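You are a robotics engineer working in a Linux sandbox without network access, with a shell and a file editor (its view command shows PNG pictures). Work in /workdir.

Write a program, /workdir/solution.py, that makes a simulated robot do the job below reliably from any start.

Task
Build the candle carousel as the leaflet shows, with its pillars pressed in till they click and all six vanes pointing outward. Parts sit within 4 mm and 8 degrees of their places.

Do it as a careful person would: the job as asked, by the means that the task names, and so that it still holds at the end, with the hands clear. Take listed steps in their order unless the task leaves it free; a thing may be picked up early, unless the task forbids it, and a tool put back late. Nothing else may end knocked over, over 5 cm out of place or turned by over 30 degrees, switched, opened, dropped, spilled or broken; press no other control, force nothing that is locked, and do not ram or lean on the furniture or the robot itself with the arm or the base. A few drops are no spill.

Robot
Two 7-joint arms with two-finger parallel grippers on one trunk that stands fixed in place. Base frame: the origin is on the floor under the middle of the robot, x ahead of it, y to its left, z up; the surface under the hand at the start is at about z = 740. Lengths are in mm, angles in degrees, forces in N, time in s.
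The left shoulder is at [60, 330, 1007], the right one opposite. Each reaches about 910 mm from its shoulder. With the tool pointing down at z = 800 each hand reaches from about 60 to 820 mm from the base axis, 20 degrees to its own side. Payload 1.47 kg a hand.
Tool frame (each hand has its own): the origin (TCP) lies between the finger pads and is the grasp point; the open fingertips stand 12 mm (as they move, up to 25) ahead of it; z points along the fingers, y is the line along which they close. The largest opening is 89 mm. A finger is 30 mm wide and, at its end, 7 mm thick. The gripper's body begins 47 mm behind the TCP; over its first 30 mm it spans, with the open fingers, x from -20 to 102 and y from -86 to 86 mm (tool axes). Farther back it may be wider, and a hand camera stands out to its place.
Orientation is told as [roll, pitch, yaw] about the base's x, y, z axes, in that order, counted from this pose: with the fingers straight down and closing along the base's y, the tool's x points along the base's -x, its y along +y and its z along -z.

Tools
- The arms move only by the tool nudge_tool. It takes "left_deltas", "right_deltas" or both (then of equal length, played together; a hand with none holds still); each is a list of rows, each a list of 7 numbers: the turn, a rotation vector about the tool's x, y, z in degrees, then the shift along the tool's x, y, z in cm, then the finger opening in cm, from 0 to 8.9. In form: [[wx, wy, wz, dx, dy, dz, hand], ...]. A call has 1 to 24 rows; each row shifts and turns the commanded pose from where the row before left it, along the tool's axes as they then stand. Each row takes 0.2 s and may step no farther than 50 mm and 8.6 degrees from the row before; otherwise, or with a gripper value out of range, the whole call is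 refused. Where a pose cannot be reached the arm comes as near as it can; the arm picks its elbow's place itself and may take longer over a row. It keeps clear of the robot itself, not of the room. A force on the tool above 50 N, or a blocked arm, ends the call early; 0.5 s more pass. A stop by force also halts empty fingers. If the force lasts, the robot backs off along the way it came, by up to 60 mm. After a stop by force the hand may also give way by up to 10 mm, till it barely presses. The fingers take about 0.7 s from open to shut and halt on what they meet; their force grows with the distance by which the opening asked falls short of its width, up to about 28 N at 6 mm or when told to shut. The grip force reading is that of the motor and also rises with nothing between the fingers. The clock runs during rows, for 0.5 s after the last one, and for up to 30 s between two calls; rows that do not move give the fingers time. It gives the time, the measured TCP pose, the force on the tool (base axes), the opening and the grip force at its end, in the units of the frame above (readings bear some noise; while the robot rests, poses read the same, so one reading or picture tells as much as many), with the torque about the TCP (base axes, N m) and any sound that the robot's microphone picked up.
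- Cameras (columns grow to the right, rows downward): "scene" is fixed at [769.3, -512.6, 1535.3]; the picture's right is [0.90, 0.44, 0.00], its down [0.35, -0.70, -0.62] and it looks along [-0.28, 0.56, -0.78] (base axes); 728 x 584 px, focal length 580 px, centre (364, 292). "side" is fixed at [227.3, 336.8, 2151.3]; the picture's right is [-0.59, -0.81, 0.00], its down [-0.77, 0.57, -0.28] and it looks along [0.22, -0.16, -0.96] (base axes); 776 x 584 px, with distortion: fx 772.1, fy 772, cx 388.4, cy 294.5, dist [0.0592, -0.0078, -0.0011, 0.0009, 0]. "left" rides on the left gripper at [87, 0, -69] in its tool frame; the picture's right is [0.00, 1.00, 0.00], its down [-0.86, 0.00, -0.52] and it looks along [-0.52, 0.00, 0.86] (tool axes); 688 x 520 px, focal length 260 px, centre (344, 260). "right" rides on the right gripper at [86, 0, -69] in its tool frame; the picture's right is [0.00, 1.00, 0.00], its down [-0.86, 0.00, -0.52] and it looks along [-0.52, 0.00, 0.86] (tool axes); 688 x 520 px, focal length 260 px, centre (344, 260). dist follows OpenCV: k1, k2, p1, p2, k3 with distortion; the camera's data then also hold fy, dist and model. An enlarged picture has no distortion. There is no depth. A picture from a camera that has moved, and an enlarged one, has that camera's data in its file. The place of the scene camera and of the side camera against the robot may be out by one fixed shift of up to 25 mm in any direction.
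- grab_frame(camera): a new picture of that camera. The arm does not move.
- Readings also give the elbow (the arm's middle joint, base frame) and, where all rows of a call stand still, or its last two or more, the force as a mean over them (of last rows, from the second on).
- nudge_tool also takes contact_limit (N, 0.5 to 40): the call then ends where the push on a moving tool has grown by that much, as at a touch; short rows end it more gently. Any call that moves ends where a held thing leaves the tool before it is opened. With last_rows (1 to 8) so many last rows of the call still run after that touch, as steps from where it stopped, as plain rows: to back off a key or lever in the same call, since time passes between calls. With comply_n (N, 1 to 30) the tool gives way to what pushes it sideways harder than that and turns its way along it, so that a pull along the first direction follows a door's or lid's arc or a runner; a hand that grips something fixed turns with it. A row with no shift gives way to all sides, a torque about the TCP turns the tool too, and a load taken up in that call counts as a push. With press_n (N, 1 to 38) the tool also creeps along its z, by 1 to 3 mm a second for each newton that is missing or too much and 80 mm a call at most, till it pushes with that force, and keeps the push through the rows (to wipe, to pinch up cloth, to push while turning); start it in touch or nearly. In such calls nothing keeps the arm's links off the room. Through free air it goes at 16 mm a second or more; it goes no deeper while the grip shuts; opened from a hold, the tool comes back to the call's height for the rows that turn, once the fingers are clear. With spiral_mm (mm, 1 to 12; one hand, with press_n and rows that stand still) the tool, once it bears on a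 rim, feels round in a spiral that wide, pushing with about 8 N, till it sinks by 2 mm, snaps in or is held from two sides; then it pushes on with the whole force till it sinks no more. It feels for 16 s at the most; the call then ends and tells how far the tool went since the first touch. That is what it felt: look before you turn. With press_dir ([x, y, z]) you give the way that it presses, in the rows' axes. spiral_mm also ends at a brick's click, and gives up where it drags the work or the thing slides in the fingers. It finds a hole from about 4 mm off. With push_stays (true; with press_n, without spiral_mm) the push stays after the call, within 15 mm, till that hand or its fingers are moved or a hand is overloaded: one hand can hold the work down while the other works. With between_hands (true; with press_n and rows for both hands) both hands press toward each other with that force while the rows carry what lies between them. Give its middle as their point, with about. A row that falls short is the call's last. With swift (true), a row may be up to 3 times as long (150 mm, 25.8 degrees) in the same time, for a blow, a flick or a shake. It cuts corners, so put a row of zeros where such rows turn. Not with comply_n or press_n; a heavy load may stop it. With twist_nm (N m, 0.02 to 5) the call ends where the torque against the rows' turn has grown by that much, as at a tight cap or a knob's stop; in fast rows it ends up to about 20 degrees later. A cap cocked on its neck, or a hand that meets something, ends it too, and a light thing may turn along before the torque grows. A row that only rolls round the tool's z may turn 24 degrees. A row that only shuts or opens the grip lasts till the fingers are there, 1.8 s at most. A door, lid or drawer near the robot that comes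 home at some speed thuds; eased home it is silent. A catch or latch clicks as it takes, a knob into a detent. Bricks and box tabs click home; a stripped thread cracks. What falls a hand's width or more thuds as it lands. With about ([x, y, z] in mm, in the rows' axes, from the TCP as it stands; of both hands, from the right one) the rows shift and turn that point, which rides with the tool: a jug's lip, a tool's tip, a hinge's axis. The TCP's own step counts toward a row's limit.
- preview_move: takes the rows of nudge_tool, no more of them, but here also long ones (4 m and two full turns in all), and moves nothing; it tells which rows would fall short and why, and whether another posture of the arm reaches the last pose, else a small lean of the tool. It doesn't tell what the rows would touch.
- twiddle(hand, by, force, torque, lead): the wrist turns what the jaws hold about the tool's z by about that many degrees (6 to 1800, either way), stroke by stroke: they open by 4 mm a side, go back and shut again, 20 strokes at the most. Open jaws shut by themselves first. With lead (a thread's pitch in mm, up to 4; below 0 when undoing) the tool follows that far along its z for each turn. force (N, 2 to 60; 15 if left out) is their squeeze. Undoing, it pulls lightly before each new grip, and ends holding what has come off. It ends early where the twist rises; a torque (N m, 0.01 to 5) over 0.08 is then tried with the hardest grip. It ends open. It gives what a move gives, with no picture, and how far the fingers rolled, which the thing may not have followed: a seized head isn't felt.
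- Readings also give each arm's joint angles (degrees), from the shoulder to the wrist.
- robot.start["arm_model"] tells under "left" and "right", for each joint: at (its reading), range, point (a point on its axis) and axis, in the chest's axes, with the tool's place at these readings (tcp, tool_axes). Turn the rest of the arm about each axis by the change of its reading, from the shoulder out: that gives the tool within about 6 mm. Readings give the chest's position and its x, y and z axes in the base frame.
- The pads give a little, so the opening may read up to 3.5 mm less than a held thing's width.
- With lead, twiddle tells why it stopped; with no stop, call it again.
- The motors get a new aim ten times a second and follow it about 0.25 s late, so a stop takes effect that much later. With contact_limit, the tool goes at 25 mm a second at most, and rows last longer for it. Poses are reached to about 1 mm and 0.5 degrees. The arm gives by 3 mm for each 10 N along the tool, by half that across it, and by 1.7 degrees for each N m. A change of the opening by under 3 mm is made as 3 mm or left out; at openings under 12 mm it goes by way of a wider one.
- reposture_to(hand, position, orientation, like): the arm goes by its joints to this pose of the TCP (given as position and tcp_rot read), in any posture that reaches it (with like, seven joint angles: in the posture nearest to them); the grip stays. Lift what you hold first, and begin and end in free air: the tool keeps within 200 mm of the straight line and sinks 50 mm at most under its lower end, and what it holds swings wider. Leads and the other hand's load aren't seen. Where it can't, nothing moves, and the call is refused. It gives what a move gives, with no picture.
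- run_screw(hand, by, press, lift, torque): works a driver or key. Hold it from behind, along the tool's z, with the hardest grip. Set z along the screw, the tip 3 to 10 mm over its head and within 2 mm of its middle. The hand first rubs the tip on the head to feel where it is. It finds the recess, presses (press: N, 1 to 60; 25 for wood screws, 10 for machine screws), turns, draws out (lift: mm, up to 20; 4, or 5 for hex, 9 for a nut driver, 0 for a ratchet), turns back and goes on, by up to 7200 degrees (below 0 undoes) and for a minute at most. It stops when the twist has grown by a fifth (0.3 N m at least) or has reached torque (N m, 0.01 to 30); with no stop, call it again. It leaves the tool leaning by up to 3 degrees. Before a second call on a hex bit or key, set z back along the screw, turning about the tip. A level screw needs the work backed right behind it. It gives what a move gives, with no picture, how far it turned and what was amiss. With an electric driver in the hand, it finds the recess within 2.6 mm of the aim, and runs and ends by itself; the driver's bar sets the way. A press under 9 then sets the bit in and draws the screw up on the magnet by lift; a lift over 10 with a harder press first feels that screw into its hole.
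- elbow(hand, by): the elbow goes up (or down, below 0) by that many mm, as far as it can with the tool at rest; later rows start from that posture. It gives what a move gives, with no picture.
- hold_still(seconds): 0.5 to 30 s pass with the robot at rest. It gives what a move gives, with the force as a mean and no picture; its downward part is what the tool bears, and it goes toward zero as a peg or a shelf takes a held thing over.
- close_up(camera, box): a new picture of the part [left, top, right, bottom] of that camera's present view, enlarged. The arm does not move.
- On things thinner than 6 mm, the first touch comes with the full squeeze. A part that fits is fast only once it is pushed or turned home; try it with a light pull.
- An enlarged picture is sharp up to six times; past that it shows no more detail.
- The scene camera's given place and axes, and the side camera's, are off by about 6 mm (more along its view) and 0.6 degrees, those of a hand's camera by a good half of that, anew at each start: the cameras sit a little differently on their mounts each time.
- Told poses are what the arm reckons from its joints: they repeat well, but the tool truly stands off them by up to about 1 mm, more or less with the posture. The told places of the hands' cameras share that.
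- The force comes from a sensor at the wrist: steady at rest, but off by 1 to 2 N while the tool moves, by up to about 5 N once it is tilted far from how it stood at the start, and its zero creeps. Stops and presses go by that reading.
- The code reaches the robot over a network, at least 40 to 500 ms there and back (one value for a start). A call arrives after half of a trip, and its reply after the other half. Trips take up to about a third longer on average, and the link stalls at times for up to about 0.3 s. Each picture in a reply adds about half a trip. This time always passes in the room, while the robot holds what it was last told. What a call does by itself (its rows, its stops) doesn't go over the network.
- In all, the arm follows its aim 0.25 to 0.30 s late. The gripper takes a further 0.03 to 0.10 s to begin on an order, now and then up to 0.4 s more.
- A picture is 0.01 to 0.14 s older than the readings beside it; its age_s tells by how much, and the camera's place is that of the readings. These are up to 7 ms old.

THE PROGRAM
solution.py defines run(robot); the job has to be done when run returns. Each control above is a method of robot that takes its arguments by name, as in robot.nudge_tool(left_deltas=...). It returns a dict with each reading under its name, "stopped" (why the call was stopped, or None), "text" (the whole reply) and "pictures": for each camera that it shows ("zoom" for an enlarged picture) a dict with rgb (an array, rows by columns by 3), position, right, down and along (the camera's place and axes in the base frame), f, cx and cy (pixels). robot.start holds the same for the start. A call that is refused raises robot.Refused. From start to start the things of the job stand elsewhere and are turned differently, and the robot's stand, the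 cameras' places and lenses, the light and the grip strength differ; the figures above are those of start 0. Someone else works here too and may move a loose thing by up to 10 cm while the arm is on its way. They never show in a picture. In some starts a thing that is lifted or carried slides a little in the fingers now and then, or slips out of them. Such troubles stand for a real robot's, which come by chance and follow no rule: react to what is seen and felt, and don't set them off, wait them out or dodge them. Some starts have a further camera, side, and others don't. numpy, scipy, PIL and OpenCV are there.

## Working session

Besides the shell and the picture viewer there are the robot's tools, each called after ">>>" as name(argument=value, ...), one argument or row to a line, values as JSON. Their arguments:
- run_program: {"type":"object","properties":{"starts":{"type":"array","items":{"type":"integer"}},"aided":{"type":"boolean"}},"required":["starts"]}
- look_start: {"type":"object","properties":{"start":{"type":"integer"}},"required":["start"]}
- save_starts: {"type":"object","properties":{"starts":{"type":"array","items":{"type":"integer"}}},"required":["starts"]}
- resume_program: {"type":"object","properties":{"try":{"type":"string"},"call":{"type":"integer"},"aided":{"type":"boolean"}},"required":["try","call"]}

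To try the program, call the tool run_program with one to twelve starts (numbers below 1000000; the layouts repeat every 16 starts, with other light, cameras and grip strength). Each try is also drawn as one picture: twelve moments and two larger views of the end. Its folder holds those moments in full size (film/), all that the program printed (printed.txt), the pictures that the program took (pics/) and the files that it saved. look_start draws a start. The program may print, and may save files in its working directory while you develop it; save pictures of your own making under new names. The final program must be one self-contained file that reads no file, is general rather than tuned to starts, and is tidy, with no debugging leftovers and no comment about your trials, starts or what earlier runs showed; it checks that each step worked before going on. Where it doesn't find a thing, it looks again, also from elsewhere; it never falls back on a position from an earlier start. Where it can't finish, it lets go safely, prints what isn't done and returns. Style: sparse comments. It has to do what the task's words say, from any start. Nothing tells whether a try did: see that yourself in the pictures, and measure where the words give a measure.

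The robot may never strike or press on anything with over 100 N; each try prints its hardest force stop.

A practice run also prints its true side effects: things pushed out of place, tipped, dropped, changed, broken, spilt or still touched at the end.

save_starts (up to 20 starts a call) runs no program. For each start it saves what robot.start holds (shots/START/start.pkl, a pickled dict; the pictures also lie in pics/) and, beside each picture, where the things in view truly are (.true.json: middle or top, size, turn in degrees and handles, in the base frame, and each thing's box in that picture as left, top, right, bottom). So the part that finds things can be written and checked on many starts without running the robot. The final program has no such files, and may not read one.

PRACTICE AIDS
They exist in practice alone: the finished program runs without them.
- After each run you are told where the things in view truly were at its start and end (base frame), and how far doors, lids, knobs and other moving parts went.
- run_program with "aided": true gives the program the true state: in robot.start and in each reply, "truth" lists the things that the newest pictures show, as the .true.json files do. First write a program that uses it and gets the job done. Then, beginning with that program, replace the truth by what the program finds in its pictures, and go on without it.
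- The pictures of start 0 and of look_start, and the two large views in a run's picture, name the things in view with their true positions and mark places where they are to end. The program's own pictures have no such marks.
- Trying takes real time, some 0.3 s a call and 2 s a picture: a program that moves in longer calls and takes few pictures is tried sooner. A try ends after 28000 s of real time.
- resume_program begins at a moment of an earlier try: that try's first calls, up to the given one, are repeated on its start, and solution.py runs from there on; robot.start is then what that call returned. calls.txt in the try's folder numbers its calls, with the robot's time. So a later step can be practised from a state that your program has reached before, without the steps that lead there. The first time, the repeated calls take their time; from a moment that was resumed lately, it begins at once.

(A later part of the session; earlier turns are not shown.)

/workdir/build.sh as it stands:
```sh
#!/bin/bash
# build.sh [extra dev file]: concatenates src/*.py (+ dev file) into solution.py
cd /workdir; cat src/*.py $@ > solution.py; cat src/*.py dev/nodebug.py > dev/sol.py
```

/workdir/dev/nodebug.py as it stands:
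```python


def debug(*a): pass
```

```bash
cd /workdir && cat src/75_search.py src/80_grasps.py src/85_steps.py
```

```text
# ---------------------------------------------------------------- searching pictures for things

class Plan:
    """The pictures' colours as seen from above, laid on a level plane."""
    STEP = 4

    def __init__(self, pictures, height):
        self.points = grid(np.arange(100, 1400, self.STEP), np.arange(-900, 950, self.STEP), [height]).reshape(1300 // self.STEP, -1, 3)
        total, weight = 0, 1e-9
        for picture in pictures:
            uv, depth = picture.project(self.points), (self.points - picture.camera[:3, 3]) @ picture.camera[:3, 2]
            clear = np.float32(1 - picture.fingers)
            share = np.all((uv > 0) & (uv < picture.size - 1), 2) * (depth > 50) * sample(clear, uv) * picture.f / norm(self.points - picture.camera[:3, 3], axis=2)
            total, weight = total + share * picture.likeness(np.array([TABLE, WOOD, PAPER])[:, None, None], uv), weight + share
        self.table, self.wood, self.paper = np.float32(total / weight)

    def bounds(self):
        _, labels, boxes, _ = cv2.connectedComponentsWithStats(cv2.morphologyEx(np.uint8(self.table > 0.4), cv2.MORPH_OPEN, np.ones((7, 7))))
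        green = self.points[(labels > 0) & (boxes[labels, 4] > 1200)][:, :2]
        if not len(green):
            raise Setback("the table was not seen")
        return np.percentile(green, 0.2, axis=0), np.percentile(green, 99.8, axis=0)

    def place(self, shape, world):
        """The base, a board or the leaflet, where its outline best parts its colour from the table's."""
        cells = grid(*[np.arange(-64, 65) * self.STEP] * 2, [shape.middle[2] - 8]).reshape(129, 129, 3)
        free = np.all((self.points[..., :2] > world.low + 80) & (self.points[..., :2] < world.high - 100), 2)
        for thing in world.all(BASE, BOARD) if shape is not LEAFLET else ():
            free &= norm((self.points - thing.middle)[..., :2], axis=2) > 215
        best = Thing(shape, None)
        for yaw in [0] if shape is BASE else np.arange(-45.0, 45, 3):
            local = cells @ turn(Z, yaw)
            out, edge = shape.pieces[0].outside(local), True
            if shape is LEAFLET:
                out, edge = np.maximum(-local[..., 0], np.abs(local[..., 1]) - 215), local[..., 0] < 25
            inside, rim, ring = (np.float32(mask / mask.sum()) for mask in (edge & (out < 0), edge & (out < 0) & (out > -7), edge & (out > 3) & (out < 20)))
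            score = cv2.filter2D(self.paper if shape is LEAFLET else self.wood, -1, inside * (shape is not BOARD) + 0.3 * rim - 0.5 * ring)
            score = free * (score + cv2.filter2D(self.table, -1, ring - 0.5 * rim - 2 * inside))
            if score.max() > best.quality:
                at = self.points.reshape(-1, 3)[score.argmax()]
                best.pose, best.quality = upright((*at[:2], world.table + BASE_TOP * (shape is BASE)), yaw), score.max()
        return best


class Search:
    """Weighs poses of a shape by how much unexplained colour of the right kind they cover."""

    def __init__(self, shape, pictures, world):
        self.shape, self.pictures, self.world = shape, pictures, world
        self.relief, self.rng = world.relief(), np.random.default_rng(1)
        self.evidence = [self.weigh(picture) for picture in pictures]
        for thing in world.things:
            if thing.shape not in (BASE, BOARD, LEAFLET):
                self.explain(thing)

    def weigh(self, picture):
        maps, world = 2 * picture.likeness() - 1, self.world
        maps[WOOD] *= 0.3
        if PALE in self.shape.colours:
            light = picture.tones() @ np.float32([0, -2, 1])
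            for slab in world.all(BASE, BOARD):
                area = cv2.dilate(picture.cover([(slab.pose, slab.shape.pieces[0])]), np.ones((3, 3))) > 0
                plain = area & (maps[WOOD] > 0)
                size = 2 * int(80 * picture.f / norm(slab.middle - picture.camera[:3, 3])) + 1
                for _ in range(3):
                    mean = cv2.blur(light * plain, (size, size)) / (cv2.blur(np.float32(plain), (size, size)) + 1e-6)
                    plain &= light < mean + 0.09
                paler = np.where(light > mean - 0.15, 2 * ramp(light - mean, 0.06, 0.2) - 1, -0.3)
                maps[PALE][area] = np.minimum(maps[PALE], paler)[area]
        ground = picture.ground(world.table)
        maps[BROWN:] *= np.all((ground > world.low + 4) & (ground < world.high - 4), 2)
        maps = np.maximum(maps, maps[np.unique(self.shape.colours)].max(0) - 1)
        maps *= 1 - picture.fingers
        maps[:, [0, -1]] = maps[:, :, [0, -1]] = 0
        return maps

    def explain(self, thing):
        for picture, maps in zip(self.pictures, self.evidence):
            covered = cv2.dilate(picture.cover([(thing.pose, piece) for piece in thing.shape.pieces]), np.ones((5, 5))) > 0
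            maps[:, covered] = -0.15

    def read(self, i, colours, points):
        uv = np.rint(self.pictures[i].project(points)).clip(0, self.pictures[i].size - 1).astype(int)
        return self.evidence[i][colours, uv[..., 1], uv[..., 0]]

    def score(self, poses, count):
        """The area in square mm that speaks for each pose, less what speaks against it."""
        if len(poses) * count > 400000:
            return np.concatenate([self.score(half, count) for half in np.array_split(poses, 2)])
        skin, colours = self.shape.skin[:count], self.shape.colours[:count]
        points, total = apply(poses, skin[:, 0]), 0
        shown = points[..., 2] > self.relief(points) - 1
        for i, picture in enumerate(self.pictures):
            facing = unit(apply(inv(poses), picture.camera[:3, 3]) - self.shape.middle) @ skin[:, 1].T
            total = total + np.sum(np.maximum(facing, 0) * shown * self.read(i, colours, points), 1)
        return total * self.shape.area / len(skin) / len(self.pictures)

    def guesses(self, centre, radius):
        shape, world, step = self.shape, self.world, max(3.5, self.shape.radius / 12)
        cells = grid(*(np.arange(max(c - radius, a - 10), min(c + radius, b + 10), step) for c, a, b in zip(centre, world.low, world.high)), [0])
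        floor, poses = self.relief(cells), [np.zeros((0, 4, 4))]
        for rest in shape.rests:
            keys = cells + np.outer(floor + apply(rest, shape.key)[2], Z)
            around = keys + polar(np.ptp(shape.pieces[0].vertices[:, 1]) * 0.3 * (shape is not VANE), CUP_ANGLES)[:, None]
            votes = np.mean([self.read(i, shape.pieces[0].colour, around).clip(0, 1).mean(0) ** 0.3 for i in range(len(self.pictures))], 0) * 2 - 1
            best = np.argsort(-votes)[:min(2500, np.sum(votes > -0.3))]
            period = 360 if abs(rest[2, 2]) < 0.99 or shape.order == 1 else 360 / shape.order if shape is PLATE else 1
            for yaw in np.arange(-period / 2, period / 2, 12.0):
                r = turn(Z, yaw) @ rest[:3, :3]
                poses.append(pose(r, keys[best] - r @ shape.key))
        poses = np.concatenate(poses)
        for count, keep in ((24, 12000), (100, 2500)):
            poses = poses[np.argsort(-self.score(poses, count))[:keep]] if len(poses) > keep else poses
        return poses

    def polish(self, at, shift, tilt, rounds=6, frame=np.eye(3)):
        """Climbs to the best pose nearby by random steps along and about the axes of the frame."""
        best = at[None]
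        for size in 0.72 ** np.arange(rounds):
            tries = best[self.rng.integers(len(best), size=120)]
            steps = self.rng.normal(size=(2, 120, 3)) * size
            centres = apply(tries, self.shape.middle)
            tries = np.concatenate([best, pose(spin(steps[0] * tilt @ frame.T), centres + steps[1] * shift @ frame.T) @ pose(p=-centres) @ tries])
            best = tries[np.argsort(-self.score(tries, 260))[:5]]
        return best[0]

    def probes(self, poses):
        shape = self.shape
        marks = shape.radius * 0.7 * np.array([Z, -Z, X] if shape.order == 1 else [Z, -Z])
        return apply(poses, shape.middle + marks)

    def refine(self, at):
        """The thing as it would rest there, unless a pose free of the surface suits the pictures clearly better."""
        shape, step, both = self.shape, max(3.0, self.shape.radius / 15), []
        for free, bonus in ((np.array([0.06, 0.06, 1]), 0.07), (np.ones(3), 0)):
            thing, shift = Thing(shape, at), step * np.array([1, 1, max(free[0], 0.15)])
            thing.pose = self.polish(at, shift * (1, 1, free[0]), 9 * free * min(1, 50 / shape.radius))
            if shape is not PLATE:
                align_holes(thing, self.pictures, self.world, 3.0)
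            thing.quality = fit([thing], self.pictures, self.world, shift, 7 * free, step) + bonus
            both.append(thing)
            if thing.quality > 0.9:
                break
        return max(both, key=lambda t: t.quality)

    def find(self, count, centre=(600, 0), radius=1000, least=0.5):
        poses, found, misses = self.guesses(centre, radius), [], 0
        while len(found) < count and len(poses) and misses < 4:
            scores = self.score(poses, 200)
            poses = poses[np.argsort(-scores)]
            if scores.max() < 0.025 * self.shape.area:
                break
            middles, probes = apply(poses, self.shape.middle), self.probes(poses)
            near = norm(middles - middles[0], axis=1) < max(14, 0.45 * self.shape.radius)
            left, tried = near & (np.sort(scores)[::-1] > 0.45 * scores.max()), []
            while left.any() and len(tried) < (7 if self.shape.order == 1 else 4) and not any(t.quality > 0.88 and t.pose[2, 2] > -0.5 for t in tried):
                tried.append(self.refine(poses[left.argmax()]))
                left &= norm(probes - probes[left.argmax()], axis=2).max(1) > 0.35 * self.shape.radius
            best = max(tried, key=lambda t: t.quality + 0.3 * self.score(t.pose[None], 400)[0] / scores.max() + 0.15 * (t.pose[2, 2] > 0))
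            if best.quality > least and self.score(best.pose[None], 400)[0] > 0.5 * scores.max():
                found.append(best)
                self.world.things.append(best)
                self.explain(best)
            else:
                misses += 1
            poses = poses[~near]
        return found


# ---------------------------------------------------------------- choosing grasps

Grasp = namedtuple("Grasp", "arm tool width cost")
Route = namedtuple("Route", "cost first second meeting seat", defaults=[None] * 4)
NO_ROUTE = Route(np.inf)
HOVER = 45.0
APPROACH = np.array([0.0, 10, 22, 34, HOVER])


def opening_for(width, letting_go=False):
    return np.maximum(width + (4.5 if letting_go else 9.0), 14.0)


def cheapest(routes):
    return min([NO_ROUTE, *routes], key=lambda route: route.cost)


def round_pinch(width, low, high, anchors, cost=0.0):
    return np.eye(4), width, np.outer(np.linspace(low, high, 12), Z), np.outer(anchors, Z), cost


class Grasps:
    """Tool poses in a shape's frame, a row for each kind and a column for each turn about its axis.

    A pinch is a frame whose y axis the fingers close along, the width there, the points that the pads can touch,
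    the points to aim at and an extra cost. In its seat, the shape may be turned by any multiple of `period` columns.
    """

    def __init__(self, shape, *pinches, period=1):
        self.shape, self.period = shape, period
        found = [self.pinched(*pinch) for pinch in pinches]
        tools, self.widths, self.costs = map(np.concatenate, zip(*found))
        self.pinch = np.repeat(np.arange(len(found)), [len(entry[0]) for entry in found])
        _, self.typical, self.attitude = np.unique(tools[:, :3, :3].round(2) + 0, axis=0, return_index=True, return_inverse=True)
        self.tools = upright(np.zeros(3), np.arange(0, 360, 360 if shape is VANE else 15)) @ tools[:, None]

    def pinched(self, frame, width, patch, anchors, extra):
        shape, end = self.shape, tip(width)
        anchor, slant, flip, depth, side = grid(range(len(anchors)), [*range(0, 360, 15), -7, 7], (0, 180)[:1 + (shape is VANE)],
                                                (2.5, 5, 8, 12, 18), (-11, -7, -3, 0, 3, 7, 11) if width == 12 or shape is TOADSTOOL else (-8, 0, 8)).T
        tools = frame @ pose(turn(Y, slant) @ DOWN @ turn(Z, flip), anchors[anchor.astype(int)]) @ pose(p=np.c_[side, 0 * side, depth - end])
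        on_pad = apply(inv(tools) @ frame, patch)
        inner = np.minimum(15.5 - np.abs(on_pad[..., 0]), 20 - np.abs(on_pad[..., 2] - end + 20))
        shares = (inner > 0) / ((inner > 0).sum(1, keepdims=True) + 1e-9)
        centre = np.einsum("nk,nkj->nj", shares, on_pad)
        spread = np.sqrt(np.sum(shares * np.sum((on_pad - centre[:, None]) ** 2, 2), 1))
        cost = extra + 5 * np.exp(-inner.max(1) / 4) + 3 * np.exp(-spread / 1.6) + (centre[:, 0] / 12) ** 2
        cost += (norm(apply(inv(tools), shape.middle) - centre, axis=1) / 70) ** 2
        keep = np.flatnonzero((inner.max(1) > 3) & (spread > 0.9))
        for opening, back, points, least in [(width + 1.6, 0, shape.sparse, 0.3), (width + 1.6, 0, shape.cloud[::2], 0.3)] + [
                (opening_for(width), back, shape.sparse, 2) for back in APPROACH[1:]]:
            keep = keep[box_distance(gripper_boxes(opening), apply(inv(backed(tools[keep], back)), points)).min(1) > least]
        keep = keep[cost[keep] < cost[keep].min() + 4]
        return tools[keep], np.full(len(keep), width), cost[keep]


@cache
def grasps_of(shape):
    post_points = grid((-5, -2.5, 0, 2.5, 5), [0], np.arange(1.5, 20, 2))
    blade_points = np.array([(x, 0, y * (4 + 0.25 * x)) for x in range(12, 67, 4) for y in (-0.9, -0.45, 0, 0.45, 0.9)])
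    pinches = {
        TURNTABLE: [round_pinch(5.0, 70, 144, (85, 110, 130)), round_pinch(14.0, 14, 60, (35, 50), 1)],
        TOADSTOOL: [round_pinch(24.0, 23.8, 29.3, [26]), round_pinch(15.0, 0, 5, [2], 1.5)],
        PILLAR: [round_pinch(16.0, 92, 105, [98]), round_pinch(14.4, 34, 56, [45], 0.7), round_pinch(16.0, 0, 14, [7], 1)],
        PLATE: [round_pinch(24.0, 8, 22, [13, 15])],
        CANDLE: [round_pinch(13.8, 1, 67, (10, 30, 45, 58))],
        HUB: [round_pinch(18.0, 12, 29, (18, 22))],
        VANE: [(np.eye(4), 12.0, post_points, np.outer((9, 14), Z), 0),
               (BLADE @ upright(np.zeros(3), 90.0), 12.0, apply(inv(BLADE @ upright(np.zeros(3), 90.0)), post_points[:, (1, 0, 2)]), np.outer((9.7, 7.7), Z), 0.5),
               (BLADE @ pose(turn(X, 90.0)), 2.0, blade_points, np.array([(32, 0, 0), (48, 0, 0), (58, 0, 0), (52, 0, 8), (52, 0, -8)]), 1.5)],
    }[shape]
    return Grasps(shape, *pinches, period=6 if shape is PLATE else 1)


def slant_of_view(tools, point):
    return between(point - apply(tools, (87, 0, -69)), -Z)


def strain_of(arm, tools, point, easy_lean=35.0, least=6.0):
    """How awkward tool poses are to reach and to look from; inf where they are out of the question."""
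    lean, cost = between(tools[:, :3, 2], -Z), np.full(len(tools), np.inf)
    slant, ok = slant_of_view(tools, point), lean < 2.1 * easy_lean
    if ok.any():
        cost[ok] = arm.kin.best(tools[ok], least)[0]
    return cost + (lean / easy_lean) ** 2 + (np.maximum(slant - 1.6 * easy_lean, 0) / 13) ** 2 + (np.maximum(25 - slant, 0) / 20) ** 2


def tightness(gap):
    return np.where(gap > 0.3, 8 * np.exp(-np.abs(gap) / 2.6), np.inf)


def crowding_of(arm, tools, opening, things, rise):
    """The cost of what stands near the gripper as it comes along its axis and rises with the part."""
    cost, ok = np.zeros(len(tools)), np.arange(len(tools))
    for way, slack in ((tools, 0), (backed(tools, 14), 0), (shifted(tools, rise / 2 * Z), 0), (backed(tools, 32), 1),
                       (backed(tools, HOVER), 3), (shifted(tools, rise * Z), 2)):
        cost[ok] = np.maximum(cost[ok], tightness(arm.world.gaps(way[ok], opening, things, 12.0) - slack))
        ok = ok[np.isfinite(cost[ok])]
        if not len(ok):
            return cost
    way = np.concatenate([tools[ok], backed(tools[ok], HOVER), shifted(tools[ok], rise * Z)])
    gap = arm.link_gaps(way, things, arm.other.home)
    cost[ok] += (np.where(gap > 12, 2 * np.exp(-np.abs(gap) / 20), np.inf) + 0.15 * arm.kin.best(way)[0]).reshape(3, -1).sum(0)
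    return cost


class Costs:
    """What each grasp costs an arm to take a part where it is, or to leave it at a seat.

    The costs are estimates from the fingertips alone, till they are settled.
    """

    def __init__(self, arm, part, seat=None, rise=25.0, phantoms=()):
        self.arm, self.rise, self.grasps = arm, rise, grasps_of(part.shape)
        at, grasps = part.pose if seat is None else seat, self.grasps
        self.things = [t for t in (*arm.world.standing(part), *phantoms) if norm(t.middle - at[:3, 3]) < t.shape.radius + 700]
        self.tools, self.openings = at @ grasps.tools, opening_for(grasps.widths, seat is not None)
        typical = self.tools[grasps.typical]
        self.middle = apply(at, part.shape.middle)
        self.values = 0.8 + strain_of(arm, typical.reshape(-1, 4, 4), self.middle, least=-15).reshape(typical.shape[:2])[grasps.attitude]
        near = [t for t in self.things if norm(t.middle - self.middle) < t.shape.radius + part.shape.radius + 30]
        for opening in np.unique(self.openings):
            ok = np.isfinite(self.values) & (self.openings == opening)[:, None]
            tips = grid((-15.4, 15.4), (-opening / 2 - 7, -opening / 2, opening / 2, opening / 2 + 7), [tip(opening)])
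            self.values[ok] += tightness(arm.world.distance(apply(self.tools[ok], tips), near, 12.0).min(1, initial=12))
        self.known = np.isinf(self.values)

    def settle(self, rows, columns):
        rows, columns = np.unique(np.array([rows, columns], int), axis=1)
        for opening in np.unique(self.openings[rows]):
            new = ~self.known[rows, columns] & (self.openings[rows] == opening)
            at = rows[new], columns[new]
            if new.any():
                self.values[at] = strain_of(self.arm, self.tools[at], self.middle) + crowding_of(self.arm, self.tools[at], opening, self.things, self.rise)
                self.known[at] = True

    def twins(self):
        """For each grasp, the column of the cheapest one that seats the part in the same way."""
        rows, period = len(self.values), self.grasps.period
        best = self.values.reshape(rows, -1, period).argmin(1) * period + np.arange(period)
        return np.tile(best, self.values.shape[1] // period)

    def usable(self, most, rounds=4):
        """For each pinch, a spread of grasps that are known to be free."""
        grasps, rng, found = self.grasps, np.random.default_rng(0), []
        for pinch in np.unique(grasps.pinch):
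            rows = np.flatnonzero(grasps.pinch == pinch)
            for _ in range(rounds):
                columns = self.values[rows].argmin(1)
                total = grasps.costs[rows] + self.values[rows, columns] + 4 * rng.random(len(rows))
                some = np.argsort(np.where(self.known[rows, columns], np.inf, total))[:2 * most]
                self.settle(rows[some], columns[some])
            values = np.where(self.known, self.values, np.inf)[rows]
            total, attitude = grasps.costs[rows] + values.min(1), grasps.attitude[rows]
            crowd = ((attitude[:, None] == attitude) & (total[:, None] > total)).sum(1)
            found += [Grasp(self.arm, grasps.tools[rows[i], values[i].argmin()], grasps.widths[rows[i]], total[i])
                      for i in np.argsort(total + 0.7 * crowd)[:most] if np.isfinite(total[i])]
        return found


def direct(pick, place, limit):
    """The cheapest grasp with which one hand both takes the part and seats it."""
    grasps = pick.grasps
    for rounds in range(100):
        twins = place.twins()
        total = grasps.costs[:, None] + pick.values + np.take_along_axis(place.values, twins, 1)
        doubt = 0.04 * rounds * (~pick.known + 1.0 * ~np.take_along_axis(place.known, twins, 1))
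        rows, columns = np.unravel_index(np.argsort(total + doubt, axis=None)[:60], total.shape)
        i, k = rows[0], columns[0]
        if total[i, k] >= limit:
            break
        if pick.known[i, k] and place.known[i, twins[i, k]]:
            return Route(total[i, k], Grasp(pick.arm, grasps.tools[i, k], grasps.widths[i], total[i, k]))
        pick.settle(rows, columns)
        free = np.isfinite(pick.values[rows, columns])
        place.settle(rows[free], twins[rows, columns][free])
    return NO_ROUTE


def hands_gap(mine, my_opening, theirs, their_opening, dense=False):
    return box_distance(gripper_boxes(my_opening), apply(inv(mine) @ theirs, gripper_points(their_opening, dense))).min(-1)


def clear_of_each_other(one, two):
    """The least gap between two grippers on one part, as each opens and draws back."""
    gaps = []
    for a, b in ((one, two), (two, one)):
        way = backed(a.tool, APPROACH)
        for opening, tools in ((opening_for(a.width), way), (a.width, way[:1])):
            gaps += [*hands_gap(tools, opening, b.tool, b.width, True), *hands_gap(b.tool, b.width, tools, opening, True)]
    return min(gaps)


def meeting(shape, giver, taker, world):
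    """The cost of the best pose in the air for passing the part, and that pose."""
    turns = pose(Rotation.random(1500, random_state=0).as_matrix())
    turns = turns @ pose(p=-shape.middle)
    gives, takes = (turns @ grasp.tool for grasp in (giver, taker))
    lean = sum((between(t[:, :3, 2], -Z) / 50) ** 2 - 2 * t[:, 1, 2] * -np.sign(g.arm.home[1, 3]) for t, g in ((gives, giver), (takes, taker)))
    turns = turns[np.argsort(lean)[:70]]
    spots = grid(max(world.low[0] + 110, 400) + np.array([0, 90]), (-150, 0, 150), world.table + np.array([130, 210, 290]))
    risk = (spots[:, 2] - world.table) / 120 + 2 * (norm((spots - world.all(BASE)[0].middle)[:, :2], axis=1) < 150)
    poses, things = shifted(turns[None], spots[:, None]).reshape(-1, 4, 4), world.standing()
    cost = np.repeat(risk, len(turns)) + sum(strain_of(g.arm, poses @ g.tool, apply(poses, shape.middle), 55.0) for g in (giver, taker))
    for i in np.argsort(cost)[:min(60, np.isfinite(cost).sum())]:
        ways = [backed(poses[i] @ g.tool, np.array([0.0, 110])) for g in (giver, taker)]
        if all(np.isfinite(g.arm.kin.best(way)[0]).all() and world.gaps(way, 35.0, things).min() > 20
               and g.arm.link_gaps(way, things, other[0], True).min() > 5 for g, way, other in zip((giver, taker), ways, ways[::-1])):
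            return cost[i], poses[i]
    return np.inf, None


def handover(givers, place, world):
    """The cheapest way for the other hand to take the part over and seat it."""
    grasps, best = place.grasps, NO_ROUTE
    turns = upright(np.zeros(3), np.arange(0, grasps.tools.shape[1], max(grasps.period, 3)) * 15.0)
    takers = [grasp._replace(tool=twist @ grasp.tool) for grasp in place.usable(30) for twist in turns]
    pairs = []
    for giver in givers:
        for width in np.unique(grasps.widths):
            some = [t for t in takers if t.width == width and t.tool[:3, 2] @ giver.tool[:3, 2] < 0.05]
            if some:
                tools = np.array([t.tool for t in some])
                gaps = np.minimum(hands_gap(giver.tool, giver.width, tools, opening_for(width)), hands_gap(tools, opening_for(width), giver.tool, giver.width))
                pairs += [(giver.cost + t.cost + (between(t.tool[:3, 2], giver.tool[:3, 2]) / 75) ** 2 + 9 * np.exp(-gap / 4), giver, t)
                          for t, gap in zip(some, gaps) if gap > 4]
    tried = []
    for _, giver, taker in sorted(pairs, key=lambda pair: pair[0])[:300]:
        relation = inv(giver.tool) @ taker.tool
        if len(tried) < (4 if best.first else 14) and all(apart(relation, other)[1] > 25 for other in tried):
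            gap = clear_of_each_other(giver, taker)
            if gap > 3:
                tried.append(relation)
                cost, at = meeting(grasps.shape, giver, taker, world)
                best = cheapest([best, Route(5 + giver.cost + taker.cost + 0.5 * cost + 9 * np.exp(-gap / 4), giver, taker, at)])
    return best


# ---------------------------------------------------------------- the leaflet's steps

# A shape, the shape that it sits on, its seats there, and how far it goes down from the first touch.
Step = namedtuple("Step", "shape parent seats depth")
STEPS = [
    Step(TURNTABLE, BASE, [pose(p=2 * Z)], 14.0),
    Step(TOADSTOOL, TURNTABLE, pose(p=polar(29, TOADSTOOL_ANGLES, 12)), 8.7),
    Step(PILLAR, BASE, pose(p=polar(PILLAR_RING, PILLAR_ANGLES)), 12.0),
    Step(PLATE, BASE, [pose(p=105 * Z)], 42.0),
    Step(CANDLE, BASE, pose(p=polar(CUP_RING, CUP_ANGLES, 3)), 13.0),
    Step(HUB, BASE, [pose(p=130 * Z)], 17.0),
    Step(VANE, HUB, upright(polar(30, VANE_ANGLES, 12), VANE_ANGLES), 10.7),
]
STEP_OF = {step.shape: step for step in STEPS}
```

```bash
cd /workdir && cat src/88_eyes.py src/90_job.py; cat dev/data.py dev/t10.py
```

```text
# ---------------------------------------------------------------- keeping the picture of the table up to date

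class Eyes:
    def __init__(self, arms, world):
        self.arms, self.world, self.base = arms, world, None
        self.cameras = {arm: Camera(arm) for arm in arms}

    def snap(self, arm, *things, border=10.0):
        return self.cameras[arm].snap(np.concatenate([apply(t.pose, t.shape.sparse) for t in things]), border)

    def views(self, point, distance, radius, count, arm=None, varied=False):
        """Pictures of a place from several sides, by default with the hand on that side."""
        pictures = []
        for hand in [arm] if arm else sorted(self.arms, key=lambda a: norm(a.kin.shoulder - point)):
            if hand.held or hand.other.held:
                continue
            hand.other.park()
            hand.opening = 88.0
            for i in range(count):
                try:
                    self.cameras[hand].go_to_view(point, distance + 90 * varied * (i % 2), pictures, varied)
                except Setback:
                    continue
                pictures.append(self.cameras[hand].snap(point + polar(radius, np.arange(0, 360, 30.0))))
            if len(pictures) >= min(2, count):
                break
        return pictures

    def overview(self, shift):
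        world, pictures = self.world, []
        for arm, side in zip(self.arms, (1, -1)):
            arm.opening = 88.0
            arm.travel(tool_pose([400 + shift, 200 * side, 1080 + shift, 0, -10, 10 * side]))
            pictures.append(self.cameras[arm].whole())
        world.low, world.high = Plan(pictures, world.table).bounds()
        plan = Plan(pictures, world.table + BOARD_TOP)
        for shape in (BASE, BOARD, BOARD, LEAFLET):
            thing = (Plan(pictures, world.table) if shape is LEAFLET else plan).place(shape, world)
            if thing.quality > (1.3 if shape is BASE else 0.4):
                world.things.append(thing)
        if not world.all(BASE):
            raise Setback("the base was not seen")
        self.base = world.all(BASE)[0]
        return pictures

    def survey(self, shift=0.0):
        """Finds the base, the boards and the leaflet, calibrates the cameras on the base and finds the parts."""
        world = self.world
        world.things = []
        wide, close, areas = self.overview(shift), [], []
        boards = sorted(world.all(BOARD), key=lambda board: -board.middle[1])
        unknown = [Thing(CLUTTER, board.pose) for board in boards]
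        world.things += unknown
        for arm, own, board in zip(self.arms, wide, boards + [None] * 2):
            close += self.views(self.base.pose[:3, 3], 230, 120, 5, arm, varied=True)
            if board:
                areas.append((board.middle, [own] + self.views(board.middle, 430, 235, 3)))
        world.things = world.standing(*unknown)
        calibrate(self.base, close, world)
        self.height = self.base.pose[2, 3]
        everything = [picture for _, pictures in areas for picture in pictures]
        world.low, world.high = Plan(wide + everything, world.table).bounds()
        for thing in world.all(BOARD, LEAFLET):
            fit([thing], everything, world, (10, 10, 0.1), (0.01, 0.01, 4), 10)
        for picture in everything:
            register(picture, world.all(BASE, BOARD), world)
        for shape in (PLATE, TURNTABLE, HUB, CANDLE, TOADSTOOL, PILLAR, VANE):
            for centre, pictures in areas[::-1] if shape in (PILLAR, VANE) else areas:
                if self.lacking(shape):
                    Search(shape, pictures, world).find(self.lacking(shape), centre[:2], 320)

    def lacking(self, shape):
        return sum(len(step.seats) for step in STEPS if step.shape is shape) - len(self.world.all(shape))

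    def hunt(self, shape, near=None):
        """Looks for lacking parts, first round the place where one was last seen and then all over the table."""
        world = self.world
        spots = grid(world.low[0] + np.array([140, 400]), np.linspace(world.low[1] + 170, world.high[1] - 150, 4), [world.table])
        spots = sorted(spots, key=lambda spot: norm(spot - (self.base.middle if near is None else near)))
        for i, spot in enumerate(spots if near is None else [np.r_[near[:2], world.table + BOARD_TOP]] * 2 + spots):
            if self.lacking(shape):
                close = near is not None and i == 0
                pictures = self.views(spot, 330 if close else 430, 160 if close else 240, 2 if close else 3)
                for picture in pictures:
                    register(picture, world.all(BASE, BOARD), world)
                if pictures:
                    Search(shape, pictures, world).find(self.lacking(shape), spot[:2], 260, 0.6)

    def follow_carousel(self, pictures):
        """Brings the base and all that sits on it into line with the pictures; says whether they were found there."""
        world, base = self.world, self.base
        base.pose = upright((*base.pose[:2, 3], self.height), heading(base.pose[:3, 0]))
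        rotors = [t for t in world.all(TURNTABLE, HUB) if t.parent]
        for rotor in rotors:
            rotor.seat = upright(STEP_OF[rotor.shape].seats[0][:3, 3], heading(rotor.seat[:3, 0]))
        world.arrange(base)
        before = base.pose
        fixed = [t for t in world.family(base) if t.parent not in rotors]
        quality = refit(fixed, pictures, world, (1.5, 1.5, 0.6), (0.15, 0.15, 1.0), base.pose, 0.55, 4)
        debug("carousel", quality, (inv(before) @ base.pose)[:3, 3], rotvec((inv(before) @ base.pose)[:3, :3]))
        if quality < 0.35:
            base.pose = before
        world.arrange(base)
        for rotor in rotors if quality >= 0.35 else ():
            before = rotor.pose
            align_holes(rotor, pictures, world)
            world.arrange(rotor)
            q = fit(world.family(rotor), pictures, world, 0.6, (1.0, 1.0, 3.0), 2.0, rotor.pose)
            debug(rotor.shape.name, q, (inv(before) @ rotor.pose)[:3, 3], rotvec((inv(before) @ rotor.pose)[:3, :3]))
            rotor.seat = inv(base.pose) @ rotor.pose
        return quality >= 0.35

    def find_carousel(self, arm):
        """Looks for the base afresh from high above where it stood."""
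        world, base, camera = self.world, self.base, self.cameras[arm]
        pictures = []
        for _ in range(2):
            camera.go_to_view(base.pose[:3, 3], 430, pictures)
            pictures.append(camera.snap(base.middle + polar(230, np.arange(0, 360, 30.0))))
        things, world.things = world.things, world.all(BOARD)
        found = Plan(pictures, self.height).place(BASE, world)
        world.things = things
        if found.quality > 1:
            base.pose = upright((*found.pose[:2, 3], self.height), heading(base.pose[:3, 0]))
            world.arrange(base)
            align_holes(base, pictures, world, 9)
            world.arrange(base)
            refit(world.family(base), pictures, world, (4, 4, 0.3), (0.05, 0.05, 10), base.pose)
        if not self.follow_carousel(pictures):
            raise Setback("the base was not found again")

    def follow_held(self, arm, picture, on_rim=False):
        """Measures how the part lies in the fingers."""
        part = arm.held
        frame = pose(arm.tool[:3, :3], apply(part.pose, inv(arm.hold)[:3, 3]) + arm.tool[:3, 2] * (tip(arm.width) - 8))
        if on_rim:
            quality = refit([part], [picture], self.world, (2, 2, 0.15), (1, 1, 1), pose(p=part.pose[:3, 3]))
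        else:
            quality = refit([part], [picture], self.world, (1.2, 0.35, 1.2), (0.7, 2.5, 1.0), frame, tries=12)
        change = inv(frame) @ part.pose @ inv(arm.tool @ arm.hold) @ frame
        debug("held", quality, change[:3, 3], rotvec(change[:3, :3]))
        if quality > 0.45:
            arm.hold = inv(arm.tool) @ part.pose
        part.pose = arm.tool @ arm.hold
        return quality > 0.45


# ---------------------------------------------------------------- the job

class Job:
    SEARCH = [(1.6, 0), (-1.6, 0), (0, 1.6), (0, -1.6), (3.2, 0), (-3.2, 0)]

    def __init__(self, robot):
        self.world = World()
        self.arms = [Arm(robot, side, self.world) for side in ("left", "right")]
        self.arms[0].other, self.arms[1].other = self.arms[::-1]
        self.eyes, self.clicked = Eyes(self.arms, self.world), set()

    def free_seats(self, step):
        parent, taken = self.world.all(step.parent)[0], [t.seat[:3, 3] for t in self.world.all(step.shape) if t.parent]
        return parent, [seat for seat in step.seats if all(norm(seat[:3, 3] - at) > 15 for at in taken)]

    def plan(self, step):
        """The most awkward part goes first, while there is most room; easy parts take the awkward seats."""
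        parent, seats = self.free_seats(step)
        parts = [t for t in self.world.all(step.shape) if not t.parent]
        picks = {part: [Costs(arm, part) for arm in self.arms] for part in parts}
        places = [[Costs(arm, parts[0], parent.pose @ seat, step.depth + 14) for arm in self.arms] for seat in seats]
        strains = [min(20, *(costs.values.min() for costs in pair)) for pair in places]
        routes = {}
        for part in parts:
            best = NO_ROUTE
            for seat, pair, strain in zip(seats, places, strains):
                for pick, place in zip(picks[part], pair):
                    route = direct(pick, place, min(best.cost + 0.5 * strain, 25))
                    best = cheapest([best, route._replace(cost=route.cost - 0.5 * strain, seat=seat)])
            routes[part] = best
        for part in sorted(parts, key=lambda t: -routes[t].cost):
            others = [t for t in parts if routes[t].cost < routes[part].cost and norm(t.middle - part.middle) < 55]
            if others:
                continue
            for i in np.argsort(strains)[:3]:
                for pick, place in zip(picks[part], places[i][::-1]) if routes[part].cost > 13 else ():
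                    routes[part] = cheapest([routes[part], handover(pick.usable(30), place, self.world)._replace(seat=seats[i])])
                if routes[part].cost < 20:
                    break
            if routes[part].first:
                return part, routes[part]
        part = min(parts, key=lambda t: routes[t].cost)
        if not routes[part].first:
            raise Setback("no way to grasp a %s" % step.shape.name)
        return part, routes[part]

    def close_on(self, arm, part, grasp):
        """Comes to the part along the fingers and shuts them on it."""
        goal = part.pose @ grasp.tool
        reply = arm.glide(backed(goal, 28), backed(goal, 7), goal, step=(5, 4, 1.2), contact_limit=4.0)
        short = norm(arm.tool[:3, 3] - goal[:3, 3])
        debug("close", bool(reply["stopped"]), short)
        if reply["stopped"] and short > 2.5:
            arm.glide(backed(arm.tool, HOVER - min(short, 30)), step=10)
            raise Setback("the fingers met something on their way to the %s" % part.shape.name)
        if reply["stopped"]:
            arm.glide(backed(arm.tool, 1.5))
        opening = arm.opening
        arm.fingers(0)
        debug("width", arm.width, arm.force)
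        if not -1.5 < arm.width - grasp.width < 3.5:
            arm.fingers(opening)
            arm.glide(backed(arm.tool, HOVER), step=10)
            raise Setback("the fingers did not shut well on the %s" % part.shape.name)
        off = inv(goal) @ arm.tool
        arm.hold = inv(grasp.tool @ pose(turn(Y, rotvec(off[:3, :3])[1]), off[:3, 3] * (1, 0, 1)))
        arm.held, arm.grasp, part.hand = part, grasp, arm

    def let_go(self, arm, back=HOVER):
        part, arm.held = arm.held, None
        if part.hand is arm:
            part.hand = None
        arm.fingers(opening_for(arm.grasp.width, True))
        arm.glide(backed(arm.tool, 16), backed(arm.tool, back), step=(4, 20))

    def pick(self, part, grasp):
        arm, world = grasp.arm, self.world
        arm.other.park()
        arm.opening = float(opening_for(grasp.width))
        arm.travel(backed(part.pose @ grasp.tool, HOVER))
        picture, before = self.eyes.snap(arm, part, border=30), part.pose
        quality = refit([part], [picture], world, (2, 2, 0.5), (1.2, 1.2, 3))
        debug("pick", part.shape.name, quality, part.pose[:3, 3] - before[:3, 3], rotvec(part.pose[:3, :3] @ before[:3, :3].T))
        if quality < 0.55:
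            raise Missing(part, "the %s is no longer where it was" % part.shape.name)
        for board in world.all(BOARD):
            fit([board], [picture], world, (1, 1, 0.1), (0.01, 0.01, 0.2), 2.0, pose(p=part.middle))
        if world.gaps(backed(part.pose @ grasp.tool, APPROACH), arm.opening, world.standing(part)).min() < -1:
            raise Setback("there is less room at the %s than it seemed" % part.shape.name)
        self.close_on(arm, part, grasp)
        arm.glide(shifted(arm.tool, 18 * Z), shifted(arm.tool, 32 * Z), step=(4, 10))

    def pass_on(self, route):
        giver, taker = route.first.arm, route.second.arm
        part = giver.held
        giver.travel(route.meeting @ inv(giver.hold))
        self.eyes.follow_held(giver, self.eyes.snap(giver, part))
        taker.opening = float(opening_for(route.second.width))
        taker.travel(backed(part.pose @ route.second.tool, 110))
        giver.settle()
        taker.glide(backed(part.pose @ route.second.tool, HOVER), step=15)
        try:
            before = part.pose
            quality = refit([part], [self.eyes.snap(taker, part)], self.world, 1.5, 2.5)
            debug("take", quality, part.pose[:3, 3] - before[:3, 3], rotvec(part.pose[:3, :3] @ before[:3, :3].T))
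            if quality < 0.45:
                raise Setback("the %s was not made out in the other hand" % part.shape.name)
            self.close_on(taker, part, route.second)
        except Setback:
            taker.glide(backed(taker.tool, 70), step=15)
            raise
        self.let_go(giver, 110)
        taker.settle()

    def seating(self, arm, step, parent, seats):
        """The cheapest of the seats for the part as it is held, turned about its axis as its shape allows."""
        twists = upright(np.zeros(3), np.arange(0, 360, {VANE: 360, PLATE: 90}.get(step.shape, 7.5)))
        options = (np.array(seats)[:, None] @ twists).reshape(-1, 4, 4)
        tools = parent.pose @ options @ inv(arm.hold)
        cost = strain_of(arm, tools, apply(parent.pose @ options, step.shape.middle))
        ok = np.isfinite(cost)
        if ok.any():
            cost[ok] += crowding_of(arm, tools[ok], opening_for(arm.grasp.width, True), self.world.standing(), step.depth + 14)
        return Route(cost.min(), seat=options[cost.argmin()])

    def deliver(self, step, planned):
        """Seats the part that a hand holds, by way of the other hand if that is better."""
        parent, seats = self.free_seats(step)
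        for passes in range(3):
            arm = next(arm for arm in self.arms if arm.held)
            own = NO_ROUTE if planned is None else self.seating(arm, step, parent, [planned])
            if own.cost > 9:
                own = cheapest([self.seating(arm, step, parent, seats)])
            debug("seating", arm.side, own.cost)
            if own.cost > 9 and passes < 2:
                held = [Grasp(arm, inv(arm.hold), arm.grasp.width, 0.0)]
                other = NO_ROUTE
                for seat in sorted(seats, key=lambda seat: seat is not planned)[:3]:
                    if other.cost > 14:
                        other = cheapest([other, handover(held, Costs(arm.other, arm.held, parent.pose @ seat, step.depth + 14), self.world)._replace(seat=seat)])
                debug("handover", other.cost)
                if other.cost < own.cost:
                    self.pass_on(other)
                    planned = other.seat
                    continue
            if own.seat is None:
                raise Setback("no way to seat the %s as it is held" % step.shape.name)
            arm.other.park()
            return self.insert(arm, step, parent, own.seat)

    def insert(self, arm, step, parent, seat):
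        part, eyes, world = arm.held, self.eyes, self.world

        def tool_at(height, offset=np.zeros(3)):
            at = parent.pose @ seat @ pose(p=height * Z)
            if step.shape in (PLATE, HUB):
                top = apply(world.all(TURNTABLE)[0].pose, 145 * Z)
                offset = offset + (top - at[:3, 3]) * (1, 1, 0) * (height > step.depth / 2 or step.shape is HUB)
            return shifted(at @ inv(arm.hold), offset)

        def look(on_rim=False):
            picture = eyes.snap(arm, part, *(world.family(parent) if parent.shape is BASE else [parent]))
            if not eyes.follow_carousel([picture]):
                eyes.find_carousel(arm)
                raise Setback("the base has been moved")
            if not eyes.follow_held(arm, picture, on_rim):
                raise Setback("the %s was not made out in the hand" % step.shape.name)

        def height():
            return (inv(parent.pose @ seat) @ part.pose)[2, 3]

        to_camera = unit((apply(tool_at(0), (87, 0, -69)) - (parent.pose @ seat)[:3, 3]) * (1, 1, 0))
        peek = {PLATE: 65, HUB: 45}.get(step.shape, 0)
        sides = [a * to_camera + b * np.cross(Z, to_camera) for a, b in self.SEARCH]
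        hover = next((t for t in (tool_at(step.depth + 14, -to_camera * peek * share) for share in (1, 0.6, 0.3))
                      if np.isfinite(arm.kin.best(t[None])[0][0])), tool_at(step.depth + 14))
        arm.travel(hover)
        look()
        if max(apart(tool_at(step.depth + 14), arm.tool)) > 5:
            arm.glide(tool_at(step.depth + 14), step=12)
            if not peek:
                look()
        offset, rim = np.zeros(3), 12.0 if step.shape is PLATE else step.depth
        above = step.depth
        for attempt in range(len(sides) + 2):
            arm.glide(tool_at(above + 4, offset), step=4)
            arm.settle()
            way = [tool_at(h, offset) for h in (above + 2.5, above - 4, min(above - 4, rim + 3), -3.5)]
            reply = arm.glide(*way, step=(1.5, 1, 2.5, 1), contact_limit=3.0)
            debug("down", attempt, bool(reply["stopped"]), height(), arm.force, (inv(parent.pose @ seat) @ part.pose)[:2, 3])
            if 2 < height() < 0.55 * rim:
                arm.glide(tool_at(-2, offset), step=0.7, contact_limit=6.0)
                debug("on", height(), arm.force)
            if height() < 0.55 * rim:
                break
            above = rim if height() < rim + 8 else step.depth
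            if attempt == 0:
                arm.hold = inv(arm.tool) @ shifted(part.pose, np.clip(above - 0.5 - height(), -6, 6) * Z)
                part.pose = arm.tool @ arm.hold
                look(on_rim=True)
            else:
                offset = sides[(attempt - 1) % len(sides)]
            arm.glide(shifted(arm.tool, 4 * Z), step=4)
        else:
            arm.glide(shifted(arm.tool, (step.depth + 14 - height()) * Z), step=5)
            raise Setback("the %s did not go in" % step.shape.name)
        self.let_go(arm)
        part.parent, part.seat = parent, seat
        world.arrange(parent)
        self.check(part, [eyes.snap(arm, part, parent)])

    def check(self, part, pictures):
        """Makes sure that a part sits in its seat."""
        self.eyes.follow_carousel(pictures)
        seat = part.pose
        quality = refit([part], pictures, self.world, (0.6, 0.6, 2.5), (2.5, 2.5, 2.5), seat, 0.6, 4)
        off = inv(seat) @ part.pose
        debug("check", quality, off[:3, 3], rotvec(off[:3, :3]))
        part.pose = seat

    def press(self, part, force):
        """Presses on the top of a part with shut fingers; says whether it clicked."""
        top = apply(part.pose, part.shape.corners[:, 2].max() * Z)
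        tools = tool_pose([[*top, *polar(lean, a)[:2], yaw] for lean in (0, 8, 15) for a in range(0, 360, 45 if lean else 360) for yaw in range(0, 360, 20)])
        tools, options = backed(tools, tip(0)), []
        for arm in self.arms:
            cost = strain_of(arm, tools, top) + (between(tools[:, :3, 2], -Z) / 9) ** 2 + apart(tools, arm.tool)[0] / 200 + apart(tools, arm.tool)[1] / 90
            some = np.argsort(cost)[:25]
            cost = cost[some] + crowding_of(arm, tools[some], 2.0, self.world.standing(part), 25.0)
            options.append((cost.min(), arm, tools[some[cost.argmin()]]))
        cost, arm, tool = min(options, key=lambda option: option[0])
        if np.isinf(cost):
            raise Setback("no way to press on the %s" % part.shape.name)
        arm.other.park()
        arm.opening = 0.0
        arm.travel(shifted(tool, 25 * Z))
        if not self.eyes.follow_carousel([self.eyes.snap(arm, *self.world.family(self.eyes.base))]):
            self.eyes.find_carousel(arm)
            raise Setback("the base has been moved")
        tool = shifted(tool, apply(part.pose, part.shape.corners[:, 2].max() * Z) - top)
        replies = [arm.glide(shifted(tool, 9 * Z), shifted(tool, -3 * Z), step=(4, 1), contact_limit=3.0)]
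        debug("touch", bool(replies[0]["stopped"]), arm.tool[2, 3] - tool[2, 3])
        for push in (0.6 * force, force) if replies[0]["stopped"] else ():
            if not any("snap" in str(reply.get("heard")) for reply in replies):
                replies.append(arm.nudge(arm.rows(np.array([arm.tool] * 9)), press_n=push, press_dir=(-arm.tool[2, :3]).tolist()))
                debug("press", push, replies[-1].get("heard"), replies[-1]["stopped"], arm.tool[2, 3] - tool[2, 3], arm.force)
        arm.glide(shifted(arm.tool, 35 * Z), step=8)
        return any("snap" in str(reply.get("heard")) for reply in replies)

    def advance(self, step):
        """Does the next thing that the step still needs; says whether there was any."""
        world = self.world
        if any(arm.held for arm in self.arms):
            self.deliver(step, None)
        elif self.free_seats(step)[1]:
            if self.eyes.lacking(step.shape):
                self.eyes.hunt(step.shape, self.last_seen)
            if all(t.parent for t in world.all(step.shape)):
                raise Setback("a %s was not found" % step.shape.name)
            part, route = self.plan(step)
            debug("PLAN", step.shape.name, route.first.arm.side, route.cost, route.first.width, coordinates(part.pose @ route.first.tool).round(), bool(route.second))
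            self.pick(part, route.first)
            self.deliver(step, route.seat)
        elif step.shape is PILLAR and not self.clicked.issuperset(world.all(PILLAR)):
            pillar = next(t for t in world.all(PILLAR) if t not in self.clicked)
            if not self.press(pillar, 37.0):
                raise Setback("a pillar did not click")
            self.clicked.add(pillar)
        else:
            return False
        return True

    def build(self):
        self.last_seen = None
        self.eyes.survey()
        for step in STEPS:
            setbacks = 0
            while setbacks < 4:
                try:
                    if not self.advance(step):
                        break
                except Setback as trouble:
                    print(trouble)
                    setbacks += 1
                    if isinstance(trouble, Missing):
                        self.world.things.remove(trouble.part)
                        self.last_seen = trouble.part.middle
            else:
                return
        for arm in self.arms:
            arm.park()
import pickle,glob,sys,time
sys.path.insert(0,'/workdir/dev')
from sol import *
import sol
from dv import hcat,vcat
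np.set_printoptions(suppress=True,precision=2,linewidth=170)
def rundir(s): return sorted(glob.glob(f'/workdir/runs/009_start{s}')+glob.glob(f'/workdir/runs/01[12]_start{s}'))[-1]
def load(d):
    if isinstance(d,int): d=rundir(d)
    R=pickle.load(open(d+'/rec.pkl','rb'))
    class Rb: start=R['start']
    w=World(); arms={s:Arm(Rb,s,w) for s in('left','right')}
    arms['left'].other,arms['right'].other=arms['right'],arms['left']
    files=sorted((f for f in glob.glob(d+'/pics/*.png') if not f.split('/')[-1].startswith('000')),key=lambda f:int(f.split('/')[-1].split('_')[0]))
    pics=[]
    for e,f in zip(R['shots'],files):
        a=arms[e['side']]; a.tool,a.width=e['tool'],e['width']
        p=Picture(dict(e['shot'],rgb=cv2.imread(f)[...,::-1].copy()),a); p.tag=e['tag']; p.file=f; p.entry=e; pics.append(p)
    return R,w,arms,pics
def draw(p,things,w,k=1,box=None,reach=None):
    im=p.rgb[...,::-1].copy(); o=np.zeros(2)
    if box is not None:
        uv=p.project(box); lo=np.maximum(uv.min(0)-12,0).astype(int); hi=(uv.max(0)+12).astype(int); im=im[lo[1]:max(hi[1],lo[1]+2),lo[0]:max(hi[0],lo[0]+2)]; o=lo
        if im.size==0: return np.zeros((5,5,3),'u1')
        if k>20: k=k/max(im.shape[:2])
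    im=cv2.resize(im,None,fx=k,fy=k,interpolation=cv2.INTER_CUBIC)
    for t in things:
        rows,rim=outline(t,p,[x for x in w.things if x is not t],400)
        for uv,r in zip((p.project(apply(t.pose,t.shape.edges[rows,0]))-o+.5)*k-.5,rim):
            cv2.circle(im,tuple((uv*16).astype(int).tolist()),10,(255,255,0) if r else (255,0,255),-1,cv2.LINE_AA,4)
    return im
def T(R,name): return [t for t in R['start']['truth'] if name in t['name']]
def setup(s):
    R,w,arms,pics=load(s); x=pickle.load(open('/workdir/dev/cal.pkl','rb'))[s]
    for p in pics:
        if p.tag=='wide': p.arm.tint=table_tones(p)
    for a,o in zip(arms.values(),(x[4:10],x[10:16])): a.lens=pose(spin(o[3:]),o[:3])
    w.things.append(Thing(BASE,upright(x[:3],x[3]))); w.low,w.high=Plan(pics,740).bounds()
    return R,w,arms,pics
def rect(p,frame,xr,yr,res=0.5):
    g=grid(np.arange(xr[0],xr[1],res),np.arange(yr[0],yr[1],res),[0]); n=len(np.arange(xr[0],xr[1],res))
    return sample(p.rgb[...,::-1].copy(),p.project(apply(frame,g)).reshape(n,-1,2))
def full(s):
    R,w,arms,pics=setup(s)
    for sh,p in zip((BOARD,BOARD,LEAFLET),pickle.load(open('/workdir/dev/slabs.pkl','rb'))[s]): w.things.append(Thing(sh,p))
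    return R,w,arms,pics
NAME={PLATE:'plate',TURNTABLE:'turntable',HUB:'hub',PILLAR:'pillar',CANDLE:'candle',TOADSTOOL:'toadstool',VANE:'vane'}
def centre(t):
    v=apply(t.pose,t.shape.corners); return (v.min(0)+v.max(0))/2
from data import *
from multiprocessing import Pool
def one(s):
    R,w0,arms,pics=setup(s); by={x.name:x for x in (*NAME,BASE,BOARD,LEAFLET)}
    class Rb: start=R['start']
    job=Job(Rb); w=job.world; w.low,w.high=w0.low,w0.high
    w.things=[Thing(by[n],p) for n,p in pickle.load(open('found%d.pkl'%s,'rb'))]; line='%d'%s
    for st in STEPS:
        t0=time.time(); line+='\n   %s'%st.shape.name[:5]
        for _ in st.seats:
            try: p,r=job.plan(st)
            except Setback as e: line+=' | NONE '+str([round(between(t.pose[:3,2],Z)) for t in w.all(st.shape) if not t.parent]); break
            g=r.first; line+=' | t%d %s%.1f w%d l%d'%(between(p.pose[:3,2],Z),g.arm.side[0],r.cost,g.width,between((p.pose@g.tool)[:3,2],-Z))+('>%d'%r.second.width if r.second else '')
            p.parent,p.seat=w.all(st.parent)[0],r.seat; w.arrange(p.parent)
        line+=' %.0fs'%(time.time()-t0)
    return line
if __name__=='__main__':
    with Pool(2) as P:
        for l in P.imap(one,[int(a) for a in sys.argv[1:]] or range(16)): print(l,flush=True)
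```

```bash
cd /workdir && ./build.sh dev/rec.py && python -c "import solution"
```

```text
(no output)
```

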